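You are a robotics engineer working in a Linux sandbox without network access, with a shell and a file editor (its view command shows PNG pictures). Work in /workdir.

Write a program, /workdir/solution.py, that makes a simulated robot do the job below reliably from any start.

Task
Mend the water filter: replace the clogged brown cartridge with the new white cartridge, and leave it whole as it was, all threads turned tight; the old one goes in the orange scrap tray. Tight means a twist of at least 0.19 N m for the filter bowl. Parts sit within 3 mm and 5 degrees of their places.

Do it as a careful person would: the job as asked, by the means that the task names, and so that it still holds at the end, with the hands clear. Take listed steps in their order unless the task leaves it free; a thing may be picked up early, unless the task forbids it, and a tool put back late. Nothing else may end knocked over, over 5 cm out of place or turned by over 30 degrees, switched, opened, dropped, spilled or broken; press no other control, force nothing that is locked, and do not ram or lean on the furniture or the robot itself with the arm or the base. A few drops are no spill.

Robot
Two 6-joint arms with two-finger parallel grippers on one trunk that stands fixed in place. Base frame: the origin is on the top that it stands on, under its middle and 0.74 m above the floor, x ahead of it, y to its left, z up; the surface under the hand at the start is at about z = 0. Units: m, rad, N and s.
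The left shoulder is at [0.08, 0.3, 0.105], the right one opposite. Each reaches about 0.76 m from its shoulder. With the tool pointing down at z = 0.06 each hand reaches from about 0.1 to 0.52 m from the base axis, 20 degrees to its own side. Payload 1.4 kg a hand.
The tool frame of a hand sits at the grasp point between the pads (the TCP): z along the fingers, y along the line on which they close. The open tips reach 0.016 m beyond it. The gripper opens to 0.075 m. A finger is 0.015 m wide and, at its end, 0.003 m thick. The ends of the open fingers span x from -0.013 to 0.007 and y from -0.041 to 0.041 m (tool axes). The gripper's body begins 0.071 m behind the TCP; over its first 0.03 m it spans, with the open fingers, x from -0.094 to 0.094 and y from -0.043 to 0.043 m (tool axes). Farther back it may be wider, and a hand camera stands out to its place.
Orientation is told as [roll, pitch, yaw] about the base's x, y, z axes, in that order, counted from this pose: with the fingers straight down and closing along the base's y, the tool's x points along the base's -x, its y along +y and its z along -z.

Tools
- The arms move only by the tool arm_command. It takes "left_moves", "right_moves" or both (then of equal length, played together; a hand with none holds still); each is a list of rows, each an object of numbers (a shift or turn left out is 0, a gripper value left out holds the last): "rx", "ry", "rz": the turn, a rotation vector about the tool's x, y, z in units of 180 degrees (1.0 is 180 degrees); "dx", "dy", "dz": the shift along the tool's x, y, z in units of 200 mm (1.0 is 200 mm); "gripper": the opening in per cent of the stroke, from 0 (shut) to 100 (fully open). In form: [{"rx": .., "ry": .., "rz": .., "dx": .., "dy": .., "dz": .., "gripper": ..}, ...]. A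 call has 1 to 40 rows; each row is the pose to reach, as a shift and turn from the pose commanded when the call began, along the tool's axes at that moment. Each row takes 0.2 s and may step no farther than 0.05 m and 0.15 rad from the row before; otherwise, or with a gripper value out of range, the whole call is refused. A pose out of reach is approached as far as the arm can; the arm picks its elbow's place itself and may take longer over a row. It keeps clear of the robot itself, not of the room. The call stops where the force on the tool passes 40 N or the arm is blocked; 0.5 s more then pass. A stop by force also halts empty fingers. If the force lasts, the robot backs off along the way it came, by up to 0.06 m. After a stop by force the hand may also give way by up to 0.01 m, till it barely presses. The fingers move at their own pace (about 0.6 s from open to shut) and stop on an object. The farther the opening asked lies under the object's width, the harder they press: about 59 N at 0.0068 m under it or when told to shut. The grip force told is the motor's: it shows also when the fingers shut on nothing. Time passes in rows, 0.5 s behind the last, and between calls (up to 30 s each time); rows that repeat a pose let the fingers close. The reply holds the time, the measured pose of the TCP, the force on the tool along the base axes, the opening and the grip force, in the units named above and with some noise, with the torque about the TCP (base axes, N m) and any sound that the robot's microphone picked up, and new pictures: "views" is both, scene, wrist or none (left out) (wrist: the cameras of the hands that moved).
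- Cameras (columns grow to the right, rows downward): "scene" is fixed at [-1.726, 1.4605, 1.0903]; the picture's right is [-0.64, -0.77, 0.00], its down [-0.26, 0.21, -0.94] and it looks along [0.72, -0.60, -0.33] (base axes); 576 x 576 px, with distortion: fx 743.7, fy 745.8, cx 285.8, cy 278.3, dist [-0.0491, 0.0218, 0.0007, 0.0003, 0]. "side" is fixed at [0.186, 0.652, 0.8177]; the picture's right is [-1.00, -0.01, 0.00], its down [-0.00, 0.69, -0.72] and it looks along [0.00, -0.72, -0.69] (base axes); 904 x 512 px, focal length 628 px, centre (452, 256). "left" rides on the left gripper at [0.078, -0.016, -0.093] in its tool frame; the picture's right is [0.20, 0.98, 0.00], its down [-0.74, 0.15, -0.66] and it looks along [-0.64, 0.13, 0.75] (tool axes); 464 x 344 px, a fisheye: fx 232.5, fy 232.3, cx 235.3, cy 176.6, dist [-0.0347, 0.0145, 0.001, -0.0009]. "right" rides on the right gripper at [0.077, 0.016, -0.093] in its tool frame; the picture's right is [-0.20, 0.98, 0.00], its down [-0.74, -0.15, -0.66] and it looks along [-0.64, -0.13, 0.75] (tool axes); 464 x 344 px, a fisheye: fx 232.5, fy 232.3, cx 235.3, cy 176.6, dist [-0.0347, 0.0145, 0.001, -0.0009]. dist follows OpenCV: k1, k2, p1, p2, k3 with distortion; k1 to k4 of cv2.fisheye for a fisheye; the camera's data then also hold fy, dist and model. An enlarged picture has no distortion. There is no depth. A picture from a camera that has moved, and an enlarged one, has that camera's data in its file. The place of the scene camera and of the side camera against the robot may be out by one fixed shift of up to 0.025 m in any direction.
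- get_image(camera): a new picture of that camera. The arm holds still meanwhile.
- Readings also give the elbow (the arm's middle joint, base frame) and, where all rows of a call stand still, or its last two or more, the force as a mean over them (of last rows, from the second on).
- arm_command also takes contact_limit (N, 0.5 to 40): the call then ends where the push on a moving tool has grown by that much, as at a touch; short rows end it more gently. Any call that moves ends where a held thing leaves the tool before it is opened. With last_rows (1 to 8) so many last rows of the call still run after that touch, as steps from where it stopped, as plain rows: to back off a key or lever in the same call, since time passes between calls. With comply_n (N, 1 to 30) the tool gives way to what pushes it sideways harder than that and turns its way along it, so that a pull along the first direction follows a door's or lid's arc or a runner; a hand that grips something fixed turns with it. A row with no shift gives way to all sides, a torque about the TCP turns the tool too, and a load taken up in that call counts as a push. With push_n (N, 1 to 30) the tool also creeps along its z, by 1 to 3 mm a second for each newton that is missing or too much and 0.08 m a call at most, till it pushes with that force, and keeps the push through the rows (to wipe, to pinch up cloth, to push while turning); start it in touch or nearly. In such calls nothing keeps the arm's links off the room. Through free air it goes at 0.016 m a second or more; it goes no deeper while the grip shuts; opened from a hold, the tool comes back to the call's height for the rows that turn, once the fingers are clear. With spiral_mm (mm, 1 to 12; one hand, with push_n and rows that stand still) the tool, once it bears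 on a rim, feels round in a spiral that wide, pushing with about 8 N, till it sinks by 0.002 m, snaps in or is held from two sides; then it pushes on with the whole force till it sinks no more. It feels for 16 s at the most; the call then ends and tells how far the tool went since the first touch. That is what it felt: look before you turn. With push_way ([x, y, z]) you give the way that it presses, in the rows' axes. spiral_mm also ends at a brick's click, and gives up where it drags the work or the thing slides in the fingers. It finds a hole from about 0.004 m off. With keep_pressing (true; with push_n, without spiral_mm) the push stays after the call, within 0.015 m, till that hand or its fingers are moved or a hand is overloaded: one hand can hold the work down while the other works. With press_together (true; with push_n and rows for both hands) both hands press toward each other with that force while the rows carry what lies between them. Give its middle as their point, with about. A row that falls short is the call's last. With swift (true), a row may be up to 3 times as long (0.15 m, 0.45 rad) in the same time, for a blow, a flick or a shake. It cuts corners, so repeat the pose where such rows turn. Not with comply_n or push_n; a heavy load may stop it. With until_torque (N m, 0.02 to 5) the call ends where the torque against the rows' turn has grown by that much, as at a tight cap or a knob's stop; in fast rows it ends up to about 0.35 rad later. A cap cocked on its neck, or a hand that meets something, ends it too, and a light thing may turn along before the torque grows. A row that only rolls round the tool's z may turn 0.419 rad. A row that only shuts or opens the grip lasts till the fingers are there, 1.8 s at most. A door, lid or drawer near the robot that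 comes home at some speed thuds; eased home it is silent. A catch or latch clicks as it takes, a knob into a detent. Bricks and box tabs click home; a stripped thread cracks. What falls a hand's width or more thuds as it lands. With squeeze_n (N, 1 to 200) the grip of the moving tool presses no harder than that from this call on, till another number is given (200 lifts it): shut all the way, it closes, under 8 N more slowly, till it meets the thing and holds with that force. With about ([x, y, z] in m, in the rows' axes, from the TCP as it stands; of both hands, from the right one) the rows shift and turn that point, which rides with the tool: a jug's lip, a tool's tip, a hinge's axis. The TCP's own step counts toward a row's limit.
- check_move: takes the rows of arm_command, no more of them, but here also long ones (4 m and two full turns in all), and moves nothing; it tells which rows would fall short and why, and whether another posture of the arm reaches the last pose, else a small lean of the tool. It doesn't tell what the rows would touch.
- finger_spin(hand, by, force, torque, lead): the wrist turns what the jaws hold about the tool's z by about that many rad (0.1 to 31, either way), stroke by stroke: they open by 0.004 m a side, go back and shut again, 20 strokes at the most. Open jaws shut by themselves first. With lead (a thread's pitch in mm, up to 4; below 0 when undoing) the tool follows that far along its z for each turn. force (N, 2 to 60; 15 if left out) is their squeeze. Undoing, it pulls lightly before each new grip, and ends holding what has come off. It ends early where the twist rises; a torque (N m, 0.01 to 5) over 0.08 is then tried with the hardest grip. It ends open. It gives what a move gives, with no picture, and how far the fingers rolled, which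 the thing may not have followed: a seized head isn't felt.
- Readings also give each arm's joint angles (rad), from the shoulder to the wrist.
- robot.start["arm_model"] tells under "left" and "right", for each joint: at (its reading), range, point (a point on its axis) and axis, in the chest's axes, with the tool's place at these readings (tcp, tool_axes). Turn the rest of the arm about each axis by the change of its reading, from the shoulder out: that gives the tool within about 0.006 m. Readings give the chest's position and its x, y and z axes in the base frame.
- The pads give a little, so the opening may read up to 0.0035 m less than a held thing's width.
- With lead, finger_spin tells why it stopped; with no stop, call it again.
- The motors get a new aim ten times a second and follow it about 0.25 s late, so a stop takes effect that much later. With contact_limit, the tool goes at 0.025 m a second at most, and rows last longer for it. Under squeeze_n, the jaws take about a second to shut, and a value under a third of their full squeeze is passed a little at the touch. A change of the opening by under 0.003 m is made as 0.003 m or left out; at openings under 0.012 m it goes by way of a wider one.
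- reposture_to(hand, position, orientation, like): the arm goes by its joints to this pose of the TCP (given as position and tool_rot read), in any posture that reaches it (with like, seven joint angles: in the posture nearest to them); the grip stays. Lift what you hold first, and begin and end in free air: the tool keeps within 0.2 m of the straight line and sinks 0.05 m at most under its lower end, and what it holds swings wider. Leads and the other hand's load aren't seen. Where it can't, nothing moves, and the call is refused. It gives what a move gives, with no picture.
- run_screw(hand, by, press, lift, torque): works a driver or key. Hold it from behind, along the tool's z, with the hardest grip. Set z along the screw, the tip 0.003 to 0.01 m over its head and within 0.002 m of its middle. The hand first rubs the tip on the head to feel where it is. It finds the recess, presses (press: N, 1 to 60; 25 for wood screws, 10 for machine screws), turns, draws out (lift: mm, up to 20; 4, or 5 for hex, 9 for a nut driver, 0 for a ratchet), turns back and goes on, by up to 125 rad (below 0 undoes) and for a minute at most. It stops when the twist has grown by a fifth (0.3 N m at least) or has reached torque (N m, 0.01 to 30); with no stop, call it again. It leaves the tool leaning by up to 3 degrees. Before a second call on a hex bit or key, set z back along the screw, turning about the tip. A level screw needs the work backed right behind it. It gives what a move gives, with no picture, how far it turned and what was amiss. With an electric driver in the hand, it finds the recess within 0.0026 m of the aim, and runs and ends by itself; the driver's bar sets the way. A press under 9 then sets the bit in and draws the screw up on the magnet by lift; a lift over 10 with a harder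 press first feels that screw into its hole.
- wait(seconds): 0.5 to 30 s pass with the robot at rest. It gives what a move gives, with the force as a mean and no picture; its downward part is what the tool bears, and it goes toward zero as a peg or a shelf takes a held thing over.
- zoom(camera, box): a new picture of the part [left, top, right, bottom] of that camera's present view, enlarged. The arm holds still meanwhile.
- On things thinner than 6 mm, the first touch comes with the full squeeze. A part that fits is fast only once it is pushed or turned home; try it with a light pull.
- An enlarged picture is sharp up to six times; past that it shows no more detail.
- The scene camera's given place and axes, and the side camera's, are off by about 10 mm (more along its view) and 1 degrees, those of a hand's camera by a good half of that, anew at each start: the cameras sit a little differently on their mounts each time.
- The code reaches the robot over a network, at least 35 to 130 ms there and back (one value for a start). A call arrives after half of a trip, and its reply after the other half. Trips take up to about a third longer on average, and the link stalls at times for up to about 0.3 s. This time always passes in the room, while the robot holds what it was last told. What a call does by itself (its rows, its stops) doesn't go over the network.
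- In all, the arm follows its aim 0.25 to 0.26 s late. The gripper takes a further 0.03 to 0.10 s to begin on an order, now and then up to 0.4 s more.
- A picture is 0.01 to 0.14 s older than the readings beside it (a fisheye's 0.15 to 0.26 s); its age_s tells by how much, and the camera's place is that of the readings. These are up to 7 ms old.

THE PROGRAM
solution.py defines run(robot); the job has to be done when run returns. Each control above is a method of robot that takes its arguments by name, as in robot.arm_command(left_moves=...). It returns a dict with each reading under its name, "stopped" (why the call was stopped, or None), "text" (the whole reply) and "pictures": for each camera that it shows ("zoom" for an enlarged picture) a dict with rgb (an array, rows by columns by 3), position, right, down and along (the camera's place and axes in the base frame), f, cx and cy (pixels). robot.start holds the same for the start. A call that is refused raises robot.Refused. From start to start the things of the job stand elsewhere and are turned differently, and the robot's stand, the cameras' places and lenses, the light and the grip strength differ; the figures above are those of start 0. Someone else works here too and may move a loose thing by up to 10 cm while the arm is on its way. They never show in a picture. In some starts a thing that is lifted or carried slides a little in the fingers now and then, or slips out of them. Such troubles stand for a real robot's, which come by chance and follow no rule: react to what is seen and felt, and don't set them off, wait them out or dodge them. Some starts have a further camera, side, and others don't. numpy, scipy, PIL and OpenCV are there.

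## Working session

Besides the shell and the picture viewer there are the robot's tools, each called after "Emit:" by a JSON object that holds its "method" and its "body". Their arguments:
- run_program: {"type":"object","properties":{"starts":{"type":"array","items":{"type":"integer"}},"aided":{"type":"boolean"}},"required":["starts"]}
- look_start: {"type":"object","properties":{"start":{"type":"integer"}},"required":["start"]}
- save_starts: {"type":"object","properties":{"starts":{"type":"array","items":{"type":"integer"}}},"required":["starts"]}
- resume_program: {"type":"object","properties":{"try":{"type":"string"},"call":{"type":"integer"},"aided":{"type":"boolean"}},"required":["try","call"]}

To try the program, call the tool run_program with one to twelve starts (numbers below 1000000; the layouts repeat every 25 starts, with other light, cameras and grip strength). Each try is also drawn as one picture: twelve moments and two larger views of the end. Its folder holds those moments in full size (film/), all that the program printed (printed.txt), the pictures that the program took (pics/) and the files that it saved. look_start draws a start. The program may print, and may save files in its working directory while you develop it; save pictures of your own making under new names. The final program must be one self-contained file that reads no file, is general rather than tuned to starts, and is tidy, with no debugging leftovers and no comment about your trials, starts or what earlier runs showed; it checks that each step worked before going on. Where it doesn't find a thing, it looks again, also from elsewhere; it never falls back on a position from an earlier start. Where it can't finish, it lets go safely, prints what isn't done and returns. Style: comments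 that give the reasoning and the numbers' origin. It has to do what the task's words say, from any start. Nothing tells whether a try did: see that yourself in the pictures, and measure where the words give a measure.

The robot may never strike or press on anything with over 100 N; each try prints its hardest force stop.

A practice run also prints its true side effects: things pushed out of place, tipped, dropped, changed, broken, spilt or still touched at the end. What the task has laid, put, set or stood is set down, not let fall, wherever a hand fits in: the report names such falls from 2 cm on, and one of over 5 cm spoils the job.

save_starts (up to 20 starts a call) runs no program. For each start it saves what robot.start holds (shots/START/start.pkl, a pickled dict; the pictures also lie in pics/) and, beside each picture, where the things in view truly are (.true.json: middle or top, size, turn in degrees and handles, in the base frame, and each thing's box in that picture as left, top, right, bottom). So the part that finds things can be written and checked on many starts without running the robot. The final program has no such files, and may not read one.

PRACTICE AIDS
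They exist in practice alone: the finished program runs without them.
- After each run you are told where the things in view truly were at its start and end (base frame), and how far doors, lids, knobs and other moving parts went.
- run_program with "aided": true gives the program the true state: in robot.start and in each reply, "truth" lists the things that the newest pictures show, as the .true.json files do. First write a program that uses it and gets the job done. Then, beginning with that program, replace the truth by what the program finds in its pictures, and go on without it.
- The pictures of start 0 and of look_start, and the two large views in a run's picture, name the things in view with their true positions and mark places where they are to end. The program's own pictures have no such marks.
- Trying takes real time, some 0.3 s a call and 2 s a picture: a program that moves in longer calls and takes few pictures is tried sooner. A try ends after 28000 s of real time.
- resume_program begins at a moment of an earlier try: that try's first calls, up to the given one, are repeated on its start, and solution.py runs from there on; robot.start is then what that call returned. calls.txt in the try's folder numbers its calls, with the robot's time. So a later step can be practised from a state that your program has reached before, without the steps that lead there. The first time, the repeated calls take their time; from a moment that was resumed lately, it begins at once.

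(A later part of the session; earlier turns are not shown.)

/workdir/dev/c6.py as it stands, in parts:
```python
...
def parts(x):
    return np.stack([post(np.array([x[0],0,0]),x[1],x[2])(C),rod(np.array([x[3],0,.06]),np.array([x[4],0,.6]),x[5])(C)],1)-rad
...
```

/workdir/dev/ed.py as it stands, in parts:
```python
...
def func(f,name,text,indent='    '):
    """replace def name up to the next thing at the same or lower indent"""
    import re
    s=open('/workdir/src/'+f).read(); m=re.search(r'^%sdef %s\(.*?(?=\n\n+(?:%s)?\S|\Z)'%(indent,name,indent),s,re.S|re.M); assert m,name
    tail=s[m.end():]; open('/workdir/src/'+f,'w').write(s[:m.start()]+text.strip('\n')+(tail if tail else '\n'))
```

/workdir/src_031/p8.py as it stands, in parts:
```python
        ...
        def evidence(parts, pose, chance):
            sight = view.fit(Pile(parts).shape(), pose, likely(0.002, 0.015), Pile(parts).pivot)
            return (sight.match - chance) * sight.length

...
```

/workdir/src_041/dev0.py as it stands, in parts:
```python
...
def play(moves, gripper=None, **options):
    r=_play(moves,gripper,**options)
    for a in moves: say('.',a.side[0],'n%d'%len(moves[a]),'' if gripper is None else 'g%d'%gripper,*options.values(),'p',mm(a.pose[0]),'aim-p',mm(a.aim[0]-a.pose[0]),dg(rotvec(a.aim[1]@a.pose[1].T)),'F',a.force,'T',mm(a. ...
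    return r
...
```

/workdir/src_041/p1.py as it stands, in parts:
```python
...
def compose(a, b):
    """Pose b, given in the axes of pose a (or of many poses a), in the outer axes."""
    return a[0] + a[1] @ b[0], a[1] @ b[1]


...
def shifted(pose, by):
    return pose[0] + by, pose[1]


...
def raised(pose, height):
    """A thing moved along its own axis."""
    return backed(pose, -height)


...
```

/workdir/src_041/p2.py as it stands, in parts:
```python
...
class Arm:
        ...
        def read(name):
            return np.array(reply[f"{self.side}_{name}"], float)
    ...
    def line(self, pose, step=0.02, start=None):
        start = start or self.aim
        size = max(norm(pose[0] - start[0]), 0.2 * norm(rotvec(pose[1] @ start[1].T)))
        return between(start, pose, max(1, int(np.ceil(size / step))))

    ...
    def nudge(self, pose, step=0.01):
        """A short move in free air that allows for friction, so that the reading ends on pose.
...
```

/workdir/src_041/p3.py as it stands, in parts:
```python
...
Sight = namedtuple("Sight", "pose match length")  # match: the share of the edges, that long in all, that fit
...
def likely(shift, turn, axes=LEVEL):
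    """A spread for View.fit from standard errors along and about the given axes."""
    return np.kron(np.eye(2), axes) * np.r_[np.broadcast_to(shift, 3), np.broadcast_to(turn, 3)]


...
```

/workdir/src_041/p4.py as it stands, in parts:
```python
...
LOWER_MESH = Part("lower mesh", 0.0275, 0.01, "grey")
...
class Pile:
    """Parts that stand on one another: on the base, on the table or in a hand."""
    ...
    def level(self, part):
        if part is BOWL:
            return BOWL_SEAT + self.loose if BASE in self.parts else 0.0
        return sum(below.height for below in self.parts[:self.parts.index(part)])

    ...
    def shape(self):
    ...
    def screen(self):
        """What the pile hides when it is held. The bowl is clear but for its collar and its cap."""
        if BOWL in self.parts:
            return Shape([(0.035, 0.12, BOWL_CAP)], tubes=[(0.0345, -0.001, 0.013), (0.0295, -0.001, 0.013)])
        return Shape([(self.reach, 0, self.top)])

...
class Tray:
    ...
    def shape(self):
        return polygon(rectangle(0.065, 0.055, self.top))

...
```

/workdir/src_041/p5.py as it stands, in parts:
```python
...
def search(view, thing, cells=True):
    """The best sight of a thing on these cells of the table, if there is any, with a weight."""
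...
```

```bash
cd /workdir && cat dev/q4.py; cat dev/ed.py; cat d.sh b.sh; cat src/x0.py; grep -n "lifts" -A1 runs/042_start217/dev.txt | cut -c1-250 | head -40
```

```text
import glob,re,sys,numpy as np
def P(l): return np.array(re.search(r' p \[(.*?)\]',l).group(1).split(),float)
for f in sorted(sum((glob.glob(f'/workdir/runs/{r}_*/dev.txt') for r in sys.argv[1:]),[])):
    L=[re.sub(' +',' ',l) for l in open(f) if 'NOTE' not in l]; bowl=False
    for i,l in enumerate(L):
        if 'STEP' in l: bowl="'bow'" in l.split('] [')[1]
        if 'OFFSET' in l and bowl:
            mv=[x for x in L[:i] if re.search(r' \. [lr] ',x)][-1]; nx=[x for x in L[i:i+14] if re.search(r' \. [lr] ',x)]
            fs=[x for x in L[i:i+14] if 'first_sight' in x or '<- find' in x]
            print(f[14:-8],l.split()[0],l.split('OFFSET')[1].strip(),'|',re.search(r'aim-p.*gap',mv).group(0)[:-4],'| relax',(P(nx[0])-P(mv)).round(1),'open',(P(nx[1])-P(nx[0])).round(1),re.findall(r'Y\S+',mv+nx[1]+nx[2]),fs and fs[0].split()[3])
def sub(f,a,b,n=1):
    s=open('/workdir/src/'+f).read(); assert s.count(a)>=1,(f,a); open('/workdir/src/'+f,'w').write(s.replace(a,b) if n==0 else s.replace(a,b,n))
def func(f,name,text,indent='    '):
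    """replace def name up to the next thing at the same or lower indent"""
    import re
    s=open('/workdir/src/'+f).read(); m=re.search(r'^%sdef %s\(.*?(?=\n\n+(?:%s)?\S|\Z)'%(indent,name,indent),s,re.S|re.M); assert m,name
    tail=s[m.end():]; open('/workdir/src/'+f,'w').write(s[:m.start()]+text.strip('\n')+(tail if tail else '\n'))
#!/bin/sh
cd /workdir; ./b.sh p1.py p2.py p3.py p4.py p5.py p6.py p7.py p8.py dev0.py "$@"; python3 -c "import solution"
#!/bin/sh
cd /workdir/src; cat "$@" > ../solution.py
MAX_FAILURES = 3
202: 187  293.5   > lifts left 
203- 188  294.3    . l n1  p [161.5 -72.2 193.2] aim-p [-0.9 -0.2 0.0] [0.1 -0.0 -0.5] F [ 1.2 -4.7  3.3] T [180.0 80.0 -30.0] gap 33.9 Y147/112
--
206: 190  296.4   < lifts False
207- 191  297.2   . l n1  p [161.4 -72.4 192.8] aim-p [-0.1 -0.1 -0.1] [0.0 0.0 0.0] F [ 0.4 -2.7  4.8] T [150.0 170.0 10.0] gap 33.9 Y146/112
--
214: 196  304.9   > lifts left 
215- 197  305.8    . l n1  p [163.0 -72.6 193.6] aim-p [-2.0 -0.9 0.3] [0.1 0.1 -0.8] F [-0.6 -3.4  5.6] T [140.0 -10.0 100.0] gap 33.9 Y-170/112
--
218: 199  307.8   < lifts False
219- 200  308.6   . l n1  p [162.2 -72.8 193.6] aim-p [-0.6 -0.4 -0.1] [0.0 0.0 -0.1] F [-0.8  0.1 -0.7] T [60.0 -80.0 0.0] gap 33.9 Y-170/112
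--
226: 205  315.9   > lifts left 
227- 206  316.8    . l n1  p [162.2 -73.4 192.2] aim-p [-1.4 -0.4 0.5] [0.2 0.0 -1.0] F [ 0.  -4.1  5.4] T [210.0 70.0 130.0] gap 33.9 Y-126/113
--
230: 208  318.8   < lifts False
231- 209  319.6   . l n1  p [163.1 -73.2 192.2] aim-p [-1.3 -0.2 0.4] [0.0 -0.0 -0.3] F [-0.2  4.   0.2] T [30.0 -40.0 80.0] gap 33.9 Y-127/113
--
238: 214  326.9   > lifts left 
239- 215  327.8    . l n1  p [162.3 -73.2 193.6] aim-p [-1.1 -0.4 0.4] [0.2 0.0 -0.8] F [-0.2 -2.2  5.4] T [260.0 -10.0 110.0] gap 33.9 Y-82/113
--
242: 217  329.9   < lifts True
243- 218  330.8   . l n1  p [160.9 -70.7 195.4] aim-p [0.1 -0.5 -0.3] [0.2 0.1 -0.1] F [ 0.5 -2.5  5.7] T [90.0 -30.0 40.0] gap 33.9 Y-83/115
--
253: 225  339.8   > lifts left 
254- 226  340.6    . l n1  p [161.2 -70.2 188.1] aim-p [-1.1 -0.7 0.6] [0.0 -0.3 -0.6] F [-0.2 -3.   0.5] T [-20.0 -50.0 70.0] gap 33.6 Y-41/108
--
258: 228  343.0   < lifts True
259- 228  343.0   > withdraw left
```

```bash
cd /workdir && cat src/dev0.py | head -150
```

```text
# DEV ONLY
import pickle, time, os, traceback, glob
np.set_printoptions(precision=1, suppress=True, linewidth=250)
PARTS={p.name:p for p in CLOGGED+[WHITE]}
class D: n=0; t=0; views=[]; out=None; truth=None; depth=0
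def say(*a):
    D.out=D.out or open('dev.txt','w'); print('%4d %6.1f'%(D.n,D.t),' '*D.depth,*a,file=D.out,flush=True)
def mm(v): return '['+' '.join('%.1f'%(x*1000) for x in v)+']'
def dg(v): return '['+' '.join('%.1f'%(x/DEG) for x in v)+']'
def tstr(T,keys=None):
    return ' '.join('%s(%d %d %d t%d%s)'%(t['name'].replace('clogged ','').replace('filter ','').replace('orange scrap ','')[:4],*np.round(np.array(t['centre'])*1000),t['tilt'],' y%d'%t['yaw'] if 'bowl' in t['name'] else '') for t in sorted([t for t in T if 'centre' in t and 'leaflet' not in t['name']],key=lambda t:t['centre'][2]))
class Proxy:
    def __init__(s,r): s.r=r; s.start=r.start; s.Refused=r.Refused
    def __getattr__(s,name):
        def f(**kw):
            D.n+=1; r=getattr(s.r,name)(**kw); D.t=r.get('t',D.t); D.last=r
            if 'truth' in r: D.truth=r['truth']
            if name=='check_move' and 'every row is in reach' not in r['text']: say('CHECK',r['text'][:300].replace('\n',' '))
            if name=='arm_command':
                extra=[l for l in r['text'].split('\n') if not any(l.startswith(k) for k in('t:','left_','right_','chest','left joints allow','right joints allow','stops so far'))]
                if extra or r['stopped']: say('NOTE',r['stopped'],extra)
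            return r
        return f
_play=play
def play(moves, gripper=None, **options):
    r=_play(moves,gripper,**options)
    for a in moves: say('.',a.side[0],'n%d'%len(moves[a]),'' if gripper is None else 'g%d'%gripper,*options.values(),'p',mm(a.pose[0]),'aim-p',mm(a.aim[0]-a.pose[0]),dg(rotvec(a.aim[1]@a.pose[1].T)),'F',a.force,'T',mm(a.torque),'gap %.1f'%(a.gap*1000),*['Y%d/%d'%(t['yaw'],t['centre'][2]*1000) for t in D.truth or [] if 'bowl' in t['name'] and 'centre' in t])
    return r
_fit=View.fit
def fit(s,shape,pose,spread,*a,**k):
    r=_fit(s,shape,pose,spread,*a,**k)
    if hasattr(s,'rec'):
        s.rec['fits'].append((vars(shape),pose,r.pose,r.match,r.length,[(vars(x),p) for x,p in s.screens],spread,a,k))
        if not D.quiet: say('fit %.2f L%.2f'%(r.match,r.length),'at',mm(r.pose[0]),'moved',mm(r.pose[0]-pose[0]),'lean',dg(r.pose[1][:2,2]),'<-',traceback.extract_stack()[-2].name)
    return r
View.fit=fit; D.quiet=False
_look=Job.look
def look(s,arm,at=None):
    v=_look(s,arm,at); pic=dict(D.last['pictures'][arm.side])
    v.rec=dict(n=D.n,side=arm.side,pic=pic,gap=arm.gap,camera=arm.camera,given=arm.given_camera,tint=arm.table_tint,fits=[],truth=D.last.get('truth')); D.views.append(v.rec)
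    if D.last.get('truth') and not D.quiet: say('LOOK',arm.side[0],tstr(D.last['truth']))
    return v
Job.look=look
def desc(x):
    if isinstance(x,Arm): return x.side
    if isinstance(x,(Pile,Tray)): return x.name
    if isinstance(x,Hold): return 'h%.3f/t%d'%(x.height,round(x.tilt/DEG))
    if isinstance(x,list): return '+'.join(p.name[:3] for p in x)
    if isinstance(x,float): return '%.4f'%x
    if isinstance(x,Part): return x.name
    return ''
def traced(name):
    g=getattr(Job,name)
    def f(s,*a):
        say('>',name,*[desc(x) for x in a]); D.depth+=1; q=D.quiet; D.quiet=q or name in('survey','seek')
        try: r=g(s,*a)
        except Trouble as e: say('! TROUBLE',e); raise
        finally: D.depth-=1; D.quiet=q
        if name in('parting','lower','lifts','twist'): say('<',name,desc(r) or r)
        if name=='seat': say('OFFSET',mm(r[1]))
        return r
    setattr(Job,name,f)
for _n in 'survey seek lose take set_aside scrap stack pull_apart unscrew tighten recover parting lower lifts press twist withdraw close_in centre seat'.split(): traced(_n)
def pstate(p): return p and dict(vars(p),parts=[x.name for x in p.parts])
def pload(d):
    if not d: return None
    p=Pile([]); vars(p).update(d); p.parts=[PARTS[n] for n in d['parts']]; return p
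SKIP=('astray','base','robot','room','arms','filter','tray','leaflet','piles','other','held','hold')
_step=Job.step
def step(s):
    st=dict(n=D.n,start=s.robot.start,piles=[pstate(p) for p in s.piles],tray=s.tray.pose,leaflet=s.leaflet.pose,job={k:v for k,v in vars(s).items() if k not in SKIP},
            arms=[(pstate(a.held),a.hold and tuple(a.hold),{k:v for k,v in vars(a).items() if k not in SKIP}) for a in s.arms])
    pickle.dump(st,open('state_%d.pkl'%D.n,'wb')); say('STEP',[desc(p.parts) for p in s.piles],[a.held and desc(a.held.parts) for a in s.arms])
    if STOP_AT and STOP_AT(s): raise SystemExit
    return _step(s)
Job.step=step; STOP_AT=None
_run=run
def run(robot):
    r=Proxy(robot); t0=time.time()
    if robot.start.get('t',0)>1:
        st=pickle.load(open(open('/workdir/resume.txt').read().strip(),'rb')); D.n=st['n']; r.start=st['start']
        def survey(s):
            s.piles=[pload(p) for p in st['piles']]; s.filter=s.piles[0]; s.tray.pose=st['tray']; s.leaflet.pose=st['leaflet']; vars(s).update(st['job'])
            for a,(h,hold,v) in zip(s.arms,st['arms']): vars(a).update(v); a.held=pload(h); a.hold=hold and Hold(*hold)
            for th in (s.tray,s.leaflet,*s.piles): s.place(th,th.pose)
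            s.room['wall']=wall_behind(s.filter.pose,s.leaflet.pose)
        Job.survey=survey
    try: _run(r)
    except SystemExit: pass
    except Exception: say(traceback.format_exc()); print(traceback.format_exc()[-600:])
    finally: pickle.dump(D.views,open('views.pkl','wb')); say('END real %.0f cpu %.0f'%(time.time()-t0,time.process_time()))
```

```bash
cd /workdir && sed -n 236,285p runs/042_start217/dev.txt | cut -c1-220
```

```text
 213  324.9   . l n1 g0 30 p [165.7 -73.3 192.4] aim-p [-0.5 0.8 1.4] [0.4 -0.1 -0.3] F [ 1.7 -3.2  4.5] T [250.0 240.0 -50.0] gap 33.9 Y-126/113
 214  326.9   . l n7  p [161.2 -73.6 194.0] aim-p [-1.1 0.4 1.3] [-0.3 0.5 2.0] F [ 0.4  4.5 -4.2] T [-20.0 -100.0 -50.0] gap 33.9 Y-83/113
 214  326.9   > lifts left 
 215  327.8    . l n1  p [162.3 -73.2 193.6] aim-p [-1.1 -0.4 0.4] [0.2 0.0 -0.8] F [-0.2 -2.2  5.4] T [260.0 -10.0 110.0] gap 33.9 Y-82/113
 216  328.9    . l n2  p [162.8 -72.0 197.8] aim-p [-0.7 -1.0 2.8] [-0.2 -0.2 0.4] F [-0.6  3.3 -4.3] T [-40.0 -20.0 20.0] gap 33.9 Y-82/117
 217  329.9    . l n2  p [161.0 -71.2 195.1] aim-p [0.2 -2.4 -1.1] [0.0 -0.1 -0.2] F [-0.3 -0.7  7.5] T [180.0 0.0 30.0] gap 33.9 Y-82/115
 217  329.9   < lifts True
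 218  330.8   . l n1  p [160.9 -70.7 195.4] aim-p [0.1 -0.5 -0.3] [0.2 0.1 -0.1] F [ 0.5 -2.5  5.7] T [90.0 -30.0 40.0] gap 33.9 Y-83/115
 219  332.2   . l n1 g72 200 p [161.1 -70.8 195.8] aim-p [-0.1 -0.4 -0.7] [0.3 0.2 -0.1] F [0.4 0.1 0.3] T [10.0 -20.0 -30.0] gap 54.0 Y-84/107
 220  334.6   . l n9  p [166.4 -73.9 194.3] aim-p [-1.3 1.4 -0.3] [0.5 0.1 -1.0] F [-1.9  0.9  0.7] T [-50.0 -40.0 80.0] gap 54.0 Y-84/107
 221  334.6   LOOK l tray(287 -374 14 t0) whit(18 -152 16 t0) brow(164 -69 58 t0) mesh(164 -69 76 t0) resi(164 -69 93 t0) bowl(165 -70 107 t0 y-84) mesh(164 -69 111 t0) carb(165 -69 128 t0) top (165 -69 146 t0)
 221  334.6   fit 0.62 L0.58 at [169.8 -81.9 -0.6] moved [-0.3 0.6 -6.3] lean [-1.5 1.5] <- follow
 222  335.8   . l n2  p [165.7 -71.7 187.8] aim-p [1.4 -1.8 1.2] [-0.5 -1.2 0.0] F [ 1.5 -1.4  1.3] T [20.0 60.0 10.0] gap 54.0 Y-84/107
 223  335.8   LOOK l tray(287 -374 14 t0) whit(18 -152 16 t0) brow(164 -69 58 t0) mesh(164 -69 76 t0) resi(164 -69 93 t0) bowl(165 -70 107 t0 y-84) mesh(164 -69 111 t0) carb(165 -69 128 t0) top (165 -69 146 t0)
 223  335.8   fit 0.59 L0.59 at [169.4 -82.9 0.7] moved [-0.4 -1.0 1.3] lean [-1.6 1.7] <- follow
 224  337.8   . l n1 g0 30 p [165.7 -71.7 186.1] aim-p [1.4 -1.8 2.9] [-0.5 -0.9 -0.1] F [-1.5  2.6  1.1] T [10.0 40.0 60.0] gap 33.6 Y-84/107
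 225  339.8   . l n7  p [160.1 -70.9 188.7] aim-p [2.0 -0.3 1.8] [-0.3 -0.7 2.3] F [ 0.2  3.6 -3.5] T [-50.0 30.0 -70.0] gap 33.6 Y-42/109
 225  339.8   > lifts left 
 226  340.6    . l n1  p [161.2 -70.2 188.1] aim-p [-1.1 -0.7 0.6] [0.0 -0.3 -0.6] F [-0.2 -3.   0.5] T [-20.0 -50.0 70.0] gap 33.6 Y-41/108
 227  341.9    NOTE stopped in row 2 (left hand): the force on the tool passed its limit at 40 N (the readings are from after the stop); the commanded pose is now the measured one ['stopped in row 2 (left hand): the forc
 227  341.9    . l n2  p [160.7 -70.9 193.6] aim-p [0.0 0.0 0.0] [0.0 0.0 0.0] F [-0.5 -1.2  1. ] T [0.0 -10.0 -40.0] gap 33.6 Y-42/114
 228  343.0    . l n2  p [160.9 -71.1 191.9] aim-p [-0.8 0.2 -3.2] [0.4 -0.1 -0.3] F [ 0.1 -0.6  8.7] T [220.0 220.0 -10.0] gap 33.6 Y-42/113
 228  343.0   < lifts True
 228  343.0   > withdraw left
 229  343.9    . l n1  p [160.4 -71.8 192.2] aim-p [0.5 0.7 -0.3] [0.0 0.0 0.0] F [-0.5  1.3  0.3] T [20.0 30.0 30.0] gap 33.6 Y-42/113
 230  345.0    . l n1 g100 200 p [161.4 -71.9 192.2] aim-p [-0.5 0.8 -0.3] [0.1 0.1 -0.1] F [-0.6 -1.1  1. ] T [-20.0 20.0 -10.0] gap 75.0 Y-41/113
 231  347.0    . l n7  p [139.7 -40.5 235.4] aim-p [0.5 2.5 1.7] [0.3 -0.1 1.0] F [ 1.1  0.8 -3.3] T [-50.0 10.0 -40.0] gap 75.0 Y-41/113
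 231  347.0  > recover
 231  347.0  STEP ['bas+bro+low+res+upp+car+str+bow', 'whi'] [None, None]
 231  347.0  > take filter bow left h0.070/t37 -1.3015
 232  347.9   . l n1 g100 200 p [139.7 -40.1 236.2] aim-p [0.5 2.1 0.9] [0.3 -0.0 0.6] F [ 0.7  2.  -3. ] T [0.0 -20.0 -70.0] gap 75.0 Y-41/113
 234  349.4   . l n4  p [147.8 -15.7 198.0] aim-p [-0.7 0.3 1.0] [-0.5 -0.3 -0.8] F [ 0.  -1.9  2.6] T [60.0 40.0 50.0] gap 75.0 Y-41/113
 235  349.4   LOOK l tray(287 -374 14 t0) whit(18 -152 16 t0) brow(164 -69 58 t0) mesh(164 -69 76 t0) resi(164 -69 93 t0) mesh(164 -69 111 t0) bowl(165 -70 113 t0 y-41) carb(165 -69 128 t0) top (165 -69 146 t0)
 235  349.4   fit 0.62 L0.98 at [170.3 -83.5 8.2] moved [6.0 -5.6 8.2] lean [-1.2 1.6] <- fit_widely
 235  349.4   fit 0.64 L0.98 at [170.2 -83.3 8.2] moved [-12.1 -5.4 8.2] lean [-1.2 1.7] <- fit_widely
 235  349.4   fit 0.64 L0.98 at [170.2 -83.3 8.3] moved [5.9 -23.3 8.3] lean [-1.2 1.7] <- fit_widely
 235  349.4   fit 0.64 L0.98 at [170.2 -83.2 8.3] moved [5.9 -5.3 -9.7] lean [-1.2 1.7] <- fit_widely
 235  349.4   fit 0.63 L0.98 at [171.0 -82.8 8.3] moved [24.7 -4.9 8.3] lean [-1.5 1.6] <- fit_widely
 235  349.4   fit 0.64 L0.98 at [170.3 -83.5 8.1] moved [6.0 12.4 8.1] lean [-1.2 1.6] <- fit_widely
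 235  349.4   fit 0.44 L0.93 at [170.5 -85.9 -16.3] moved [6.2 -8.0 1.7] lean [-1.4 3.7] <- fit_widely
 235  349.4   > close_in left filter   0.0997
 236  351.2    . l n2  p [148.6 -14.3 204.6] aim-p [0.6 -1.7 1.4] [-0.6 -0.5 -0.5] F [-0.4 -2.7  2. ] T [20.0 50.0 30.0] gap 75.0 Y-41/113
 237  351.2    LOOK l tray(287 -374 14 t0) whit(18 -152 16 t0) brow(164 -69 58 t0) mesh(164 -69 76 t0) resi(164 -69 93 t0) mesh(164 -69 111 t0) bowl(165 -70 113 t0 y-41) carb(165 -69 128 t0) top (165 -69 146 t0)
 237  351.2    fit 0.61 L0.92 at [171.0 -82.3 8.3] moved [0.8 1.0 0.1] lean [-1.2 1.8] <- follow
 238  353.4    . l n7  p [157.5 -41.3 164.9] aim-p [1.3 -3.9 0.7] [-0.3 -0.0 -0.6] F [-0.3 -0.1  1.4] T [100.0 10.0 40.0] gap 75.0 Y-41/113
 239  353.4    LOOK l tray(287 -374 14 t0) whit(18 -152 16 t0) brow(164 -69 58 t0) mesh(164 -69 76 t0) resi(164 -69 93 t0) mesh(164 -69 111 t0) bowl(165 -70 113 t0 y-41) carb(165 -69 128 t0) top (165 -69 146 t0)
 239  353.4    fit 0.68 L0.89 at [169.3 -82.4 7.7] moved [-1.6 -0.1 -0.7] lean [-1.2 1.7] <- follow
 240  355.3    . l n5  p [160.8 -62.8 140.8] aim-p [-1.0 -1.6 0.3] [-0.2 0.4 -0.1] F [0.  0.1 1.3] T [40.0 0.0 20.0] gap 75.0 Y-41/113
 241  355.3    LOOK l tray(287 -374 14 t0) whit(18 -152 16 t0) brow(164 -69 58 t0) mesh(164 -69 76 t0) resi(164 -69 93 t0) mesh(164 -69 111 t0) bowl(165 -70 113 t0 y-41) carb(165 -69 128 t0) top (165 -69 146 t0)
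 241  355.3    fit 0.70 L0.88 at [166.2 -82.5 7.5] moved [-3.1 -0.2 -0.1] lean [-1.1 1.9] <- follow
```

```bash
cd /workdir && cat > dev/q12.py <<'E'
# bowl height (truth) around the lifts tests
import glob,re,sys
for f in sorted(sum((glob.glob(f'/workdir/runs/{r}_*/dev.txt') for r in sys.argv[1:]),[])):
    L=[re.sub(' +',' ',l) for l in open(f) if 'NOTE' not in l]; out=[]
    for i,l in enumerate(L):
        if '< lifts' in l:
            mv=[x for x in L[i-4:i+4] if re.search(r' \. [lr] ',x)]
            z=[(re.findall(r'Y\S+/(\d+)',x) or ['?'])[0] for x in mv]
            pz=[float(re.search(r' p \[(.*?)\]',x).group(1).split()[2]) for x in mv]
            out.append(l.split()[-1][0]+':'+'/'.join(z)+' (%+.1f %+.1f)'%(pz[1]-pz[0],pz[2]-pz[0]))
    print(f[14:-8],' | '.join(out[-4:]))
E
python3 dev/q12.py 041 042
```

```text
041_start178 F:113/113/113/113/113/113 (+1.5 +0.2) | F:113/113/113/113/113/113 (+1.2 +0.3) | T:113/120/113/113/113/113 (+6.4 +0.3) | T:115/122/115/116/113 (+6.4 +0.0)
041_start180 F:113/113/113/113/113/113 (+1.5 +0.2) | F:113/113/113/113/113/113 (+1.2 +0.0) | T:113/119/113/113/113/113 (+6.8 +0.4) | T:113/117/113/113/113 (+4.6 +0.5)
041_start182 F:113/113/113/113/113/113 (+1.2 +0.0) | F:113/113/113/113/113/113 (+1.4 +0.4) | T:113/118/115/115/113/113 (+5.3 +1.4) | T:114/119/113/113/113 (+5.6 -0.6)
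041_start184 F:113/113/113/113/113/113 (+1.3 +0.2) | F:113/113/113/113/113/113 (+1.3 +0.2) | T:114/119/114/113/113/113 (+6.1 +0.3) | T:114/122/116/114/113 (+7.8 +1.9)
041_start186 F:112/112/112/112/112/112 (+1.4 +0.3) | F:113/113/113/113/113/113 (+1.2 +0.2) | T:114/119/114/114/113/113 (+5.2 +0.2) | T:116/122/114/114/113 (+5.7 -1.4)
041_start188 F:113/113/113/113/113/113 (+1.5 +0.5) | F:113/113/113/113/113/113 (+1.2 +0.0) | T:113/119/115/115/113/113 (+5.5 +1.2) | T:114/120/114/114/113 (+6.3 +0.2)
041_start190 T:113/119/116/116/113/113 (+5.6 +1.3) | F:113/114/113/113/113/113 (+2.5 +0.0) | T:114/120/116/116/113/113 (+5.6 +1.1) | T:114/119/115/115/113 (+5.3 +1.3)
041_start191 T:113/119/115/115/113/113 (+5.7 +1.1) | T:113/116/113/113/113 (+3.8 +0.0) | T:119/123/118/118/113/113 (+4.7 -0.5) | T:117/120/116/115/113 (+4.0 -0.4)
041_start194 F:113/113/113/113/113/113 (+1.1 -0.1) | F:113/113/113/113/113/113 (+1.5 +0.1) | T:117/125/121/121/113/113 (+7.6 +3.1) | T:115/120/114/114/113 (+5.1 -1.6)
041_start197 T:113/122/113/113/113/113 (+8.2 +0.0) | F:113/114/113/113/113/113 (+2.3 +0.5) | T:113/119/115/117/113/113 (+6.1 +1.8) | T:113/120/113/113/113 (+7.1 +0.2)
041_start198 F:112/112/112/112/112/112 (+1.0 -0.1) | F:113/113/113/113/113/113 (+1.0 -0.1) | T:115/123/115/117/113/113 (+7.8 +0.0) | T:118/126/114/116/113 (+8.1 -3.2)
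041_start199 F:112/112/112/112/112/112 (+1.0 +0.1) | F:113/113/113/113/113/113 (+1.5 +0.0) | T:113/121/113/113/113/113 (+7.1 -0.1) | T:113/121/115/116/113 (+7.7 +1.7)
042_start200 F:113/113/113/113/113/113 (+1.3 +0.0) | F:113/113/113/113/113/113 (+1.0 +0.0) | T:114/121/114/114/113/113 (+7.6 -0.2) | T:113/119/115/115/113 (+6.1 +1.3)
042_start201 F:112/112/112/112/112/112 (+1.3 +0.3) | F:113/113/113/113/113/113 (+1.2 -0.3) | T:115/122/116/116/113/113 (+7.3 +1.0) | T:115/122/114/113/113 (+7.1 -0.6)
042_start202 F:112/112/112/112/112/112 (+1.1 +0.2) | F:113/113/113/113/113/113 (+1.1 +0.0) | T:114/120/114/114/113/113 (+5.9 -0.1) | T:114/119/116/116/113 (+5.5 +1.4)
042_start204 F:113/113/113/113/113/113 (+1.4 +0.1) | F:113/113/113/113/113/113 (+1.5 +0.0) | T:113/120/115/115/113/113 (+6.7 +1.6) | T:114/122/113/113/113 (+7.8 -0.4)
042_start206 F:112/112/112/112/112/112 (+1.1 +0.1) | F:113/113/113/113/113/113 (+1.0 -0.1) | T:115/122/115/115/113/113 (+6.9 -0.2) | T:115/121/116/116/113 (+6.2 +0.3)
042_start208 F:112/112/112/112/112/112 (+1.1 +0.1) | F:113/113/113/113/113/113 (+1.5 +0.2) | T:113/120/115/115/113/113 (+6.1 +1.2) | T:115/121/115/115/113 (+5.8 -0.3)
042_start210 F:112/112/112/112/112/112 (+1.3 +0.3) | F:113/113/113/113/113/113 (+1.6 +0.3) | T:113/121/113/113/113/113 (+7.5 +0.2) | T:113/116/113/113/113 (+3.5 +0.3)
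042_start212 F:112/112/112/112/112/112 (+1.8 +0.6) | F:113/113/113/113/113/113 (+1.5 +0.2) | T:114/121/115/115/113/113 (+6.4 +0.9) | T:115/121/114/113/113 (+6.4 -0.7)
042_start214 F:112/113/112/112/112/112 (+1.4 +0.2) | F:113/113/113/113/113/113 (+1.5 +0.1) | T:114/120/115/115/113/113 (+6.3 +1.1) | T:113/117/115/113/113 (+4.0 +1.1)
042_start217 F:112/113/112/112/112/112 (+1.0 -0.1) | F:113/113/113/113/113/113 (+0.9 +0.4) | T:113/117/115/115/107/107 (+4.2 +1.5) | T:108/114/113/113/113 (+5.5 +3.8)
042_start218 F:113/113/113/113/113/113 (+1.1 -0.2) | F:113/113/113/113/113/113 (+1.0 -0.1) | T:113/119/115/113/113/113 (+5.9 +1.5) | T:113/118/113/113/113 (+5.4 +0.4)
042_start220 F:113/113/113/113/113/113 (+1.1 +0.2) | F:113/113/113/113/113/113 (+1.0 -0.2) | T:114/121/114/114/113/113 (+6.1 -0.8) | T:115/123/114/114/113 (+7.8 -1.0)
```

```bash
cd /workdir && sed -n 255p runs/042_start217/dev.txt | cut -c1-900; python3 - <<'E'
exec(open('dev/ed.py').read())
func('p8.py','lifts','''
    def lifts(self, arm, seen):
        """A light pull: a bowl in its thread rises by under 0.003, a free one by nearly all of it."""
        arm.play([arm.pose])
        start, axis = arm.pose, seen[1][:, 2]
        arm.play(arm.line(shifted(start, 0.007 * axis), 0.004))
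        rise = (arm.pose[0] - start[0]) @ axis
        arm.nudge(shifted(start, -0.0015 * axis), 0.004)  # right back down, so that it doesn't drop when let go
        return rise > 0.0035
''')
func('p8.py','parting','''
    def parting(self, view, pile, parts, seen, whole):
        """What came up and sits well in the hand: the parts meant, a mesh without its cartridge, or None.

        A cartridge's edges are faint in the shade of its mesh, so one that has stayed behind has to show clearly.
        """
        def fit(some, pose, spread):
            return view.fit(Pile(some).shape(), pose, spread, Pile(some).pivot) if some else Sight(pose, 0, 0)

        screens, choices = view.screens, [(evidence(fit(pile.parts, seen, likely(0.002, 0.015))), None)]
        for load, doubt in [(parts, 0)] + [([LOWER_MESH], 0.045)] * (parts[1:] == [LOWER_MESH]):
            view.screens = screens
            came = fit(load, compose(view.tool, raised(whole, pile.level(load[0]))), likely(0.002, 0.015))
            view.screens = screens + [(Pile(load).screen(), came.pose)]
            stayed = fit(pile.parts[:-len(load)], seen, likely(0.005, 0.08))
            choices.append((evidence(came, stayed) - doubt, load if came.match > 0.55 else None))
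        return max(choices, key=lambda choice: choice[0])[1]
''')
E
./d.sh x0.py; python3 dev/q11.py 032 035 036 041 042
```

```text
 227  341.9    NOTE stopped in row 2 (left hand): the force on the tool passed its limit at 40 N (the readings are from after the stop); the commanded pose is now the measured one ['stopped in row 2 (left hand): the force on the tool passed its limit at 40 N (the readings are from after the stop); the commanded pose is now the measured one']
('bro+low', False) 6 median margin 0.026
  0.012 036_start164 62 bro+low [(0.3, 0.38), (0.72, 0.31), (0, 0), (0.84, 0.22), (0.37, 0.18)]
  0.015 042_start214 59 bro+low [(0.16, 0.38), (0.72, 0.3), (0, 0), (0.84, 0.21), (0.36, 0.18)]
  0.020 042_start200 60 bro+low [(0.31, 0.38), (0.73, 0.3), (0, 0), (0.83, 0.21), (0.36, 0.18)]
  0.032 036_start150 60 bro+low [(0.19, 0.37), (0.7, 0.31), (0, 0), (0.81, 0.22), (0.26, 0.18)]
  0.047 032_start75 59 bro+low [(0.26, 0.38), (0.79, 0.31), (0, 0), (0.81, 0.22), (0.34, 0.19)]
  0.053 032_start89 60 bro+low [(0.28, 0.38), (0.75, 0.31), (0, 0), (0.77, 0.22), (0.28, 0.18)]
  stayed(mesh only) top matches [0.26, 0.28, 0.34, 0.36, 0.36, 0.37]  came lowest [0.7, 0.72, 0.72, 0.73, 0.75, 0.79]
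('bro+low', True) 58 median margin 0.106
  0.046 032_start41 103 bro+low [(0.36, 1.08), (0.76, 0.31), (0.5, 0.68), (0.79, 0.22), (0.46, 0.91)]
  0.052 042_start217 103 bro+low [(0.46, 1.11), (0.75, 0.3), (0.68, 0.71), (0.79, 0.21), (0.59, 0.93)]
  0.054 032_start51 103 bro+low [(0.46, 1.1), (0.69, 0.31), (0.69, 0.69), (0.81, 0.22), (0.57, 0.89)]
  0.064 042_start208 104 bro+low [(0.48, 1.12), (0.86, 0.31), (0.67, 0.71), (0.86, 0.22), (0.59, 0.92)]
  0.072 041_start184 102 bro+low [(0.45, 1.09), (0.75, 0.31), (0.62, 0.7), (0.75, 0.22), (0.53, 0.92)]
  0.075 035_start67 101 bro+low [(0.46, 1.11), (0.84, 0.31), (0.67, 0.68), (0.82, 0.22), (0.58, 0.88)]
  0.078 036_start171 102 bro+low [(0.48, 1.12), (0.83, 0.31), (0.68, 0.71), (0.83, 0.22), (0.58, 0.92)]
  0.078 035_start138 103 bro+low [(0.46, 1.12), (0.82, 0.31), (0.66, 0.69), (0.83, 0.22), (0.56, 0.89)]
  0.080 041_start194 102 bro+low [(0.49, 1.22), (0.81, 0.3), (0.64, 0.86), (0.79, 0.21), (0.56, 1.09)]
  stayed(mesh only) top matches [0.59, 0.59, 0.59, 0.6, 0.63, 0.66, 0.67, 0.67]  came lowest [0.68, 0.69, 0.69, 0.71, 0.73, 0.74, 0.75, 0.75]
('whi+low', False) 59 median margin 0.041
  -0.137 042_start208 16 low [(0.42, 0.37), (0.47, 0.31), (0, 0), (0.62, 0.22), (0.91, 0.23)]
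  -0.006 042_start201 61 low [(0.25, 0.37), (0.74, 0.3), (0, 0), (0.92, 0.21), (0.42, 0.19)]
  0.015 036_start154 59 whi+low [(0.32, 0.38), (0.72, 0.3), (0, 0), (0.81, 0.21), (0.4, 0.19)]
  0.018 032_start51 62 whi+low [(0.3, 0.38), (0.77, 0.3), (0, 0), (0.89, 0.22), (0.35, 0.19)]
  0.019 035_start78 None whi+low [(0.28, 0.37), (0.74, 0.3), (0, 0), (0.82, 0.21), (0.4, 0.19)]
  0.022 036_start150 63 whi+low [(0.24, 0.38), (0.73, 0.3), (0, 0), (0.82, 0.21), (0.37, 0.19)]
  0.022 032_start89 None whi+low [(0.28, 0.38), (0.76, 0.3), (0, 0), (0.8, 0.21), (0.44, 0.22)]
  0.026 032_start82 61 whi+low [(0.32, 0.38), (0.75, 0.31), (0, 0), (0.79, 0.22), (0.41, 0.19)]
  0.028 042_start200 58 whi+low [(0.35, 0.38), (0.84, 0.3), (0, 0), (0.89, 0.21), (0.43, 0.19)]
  stayed(mesh only) top matches [0.44, 0.44, 0.44, 0.44, 0.46, 0.46, 0.47, 0.91]  came lowest [0.47, 0.7, 0.71, 0.72, 0.72, 0.73, 0.73, 0.74]
```

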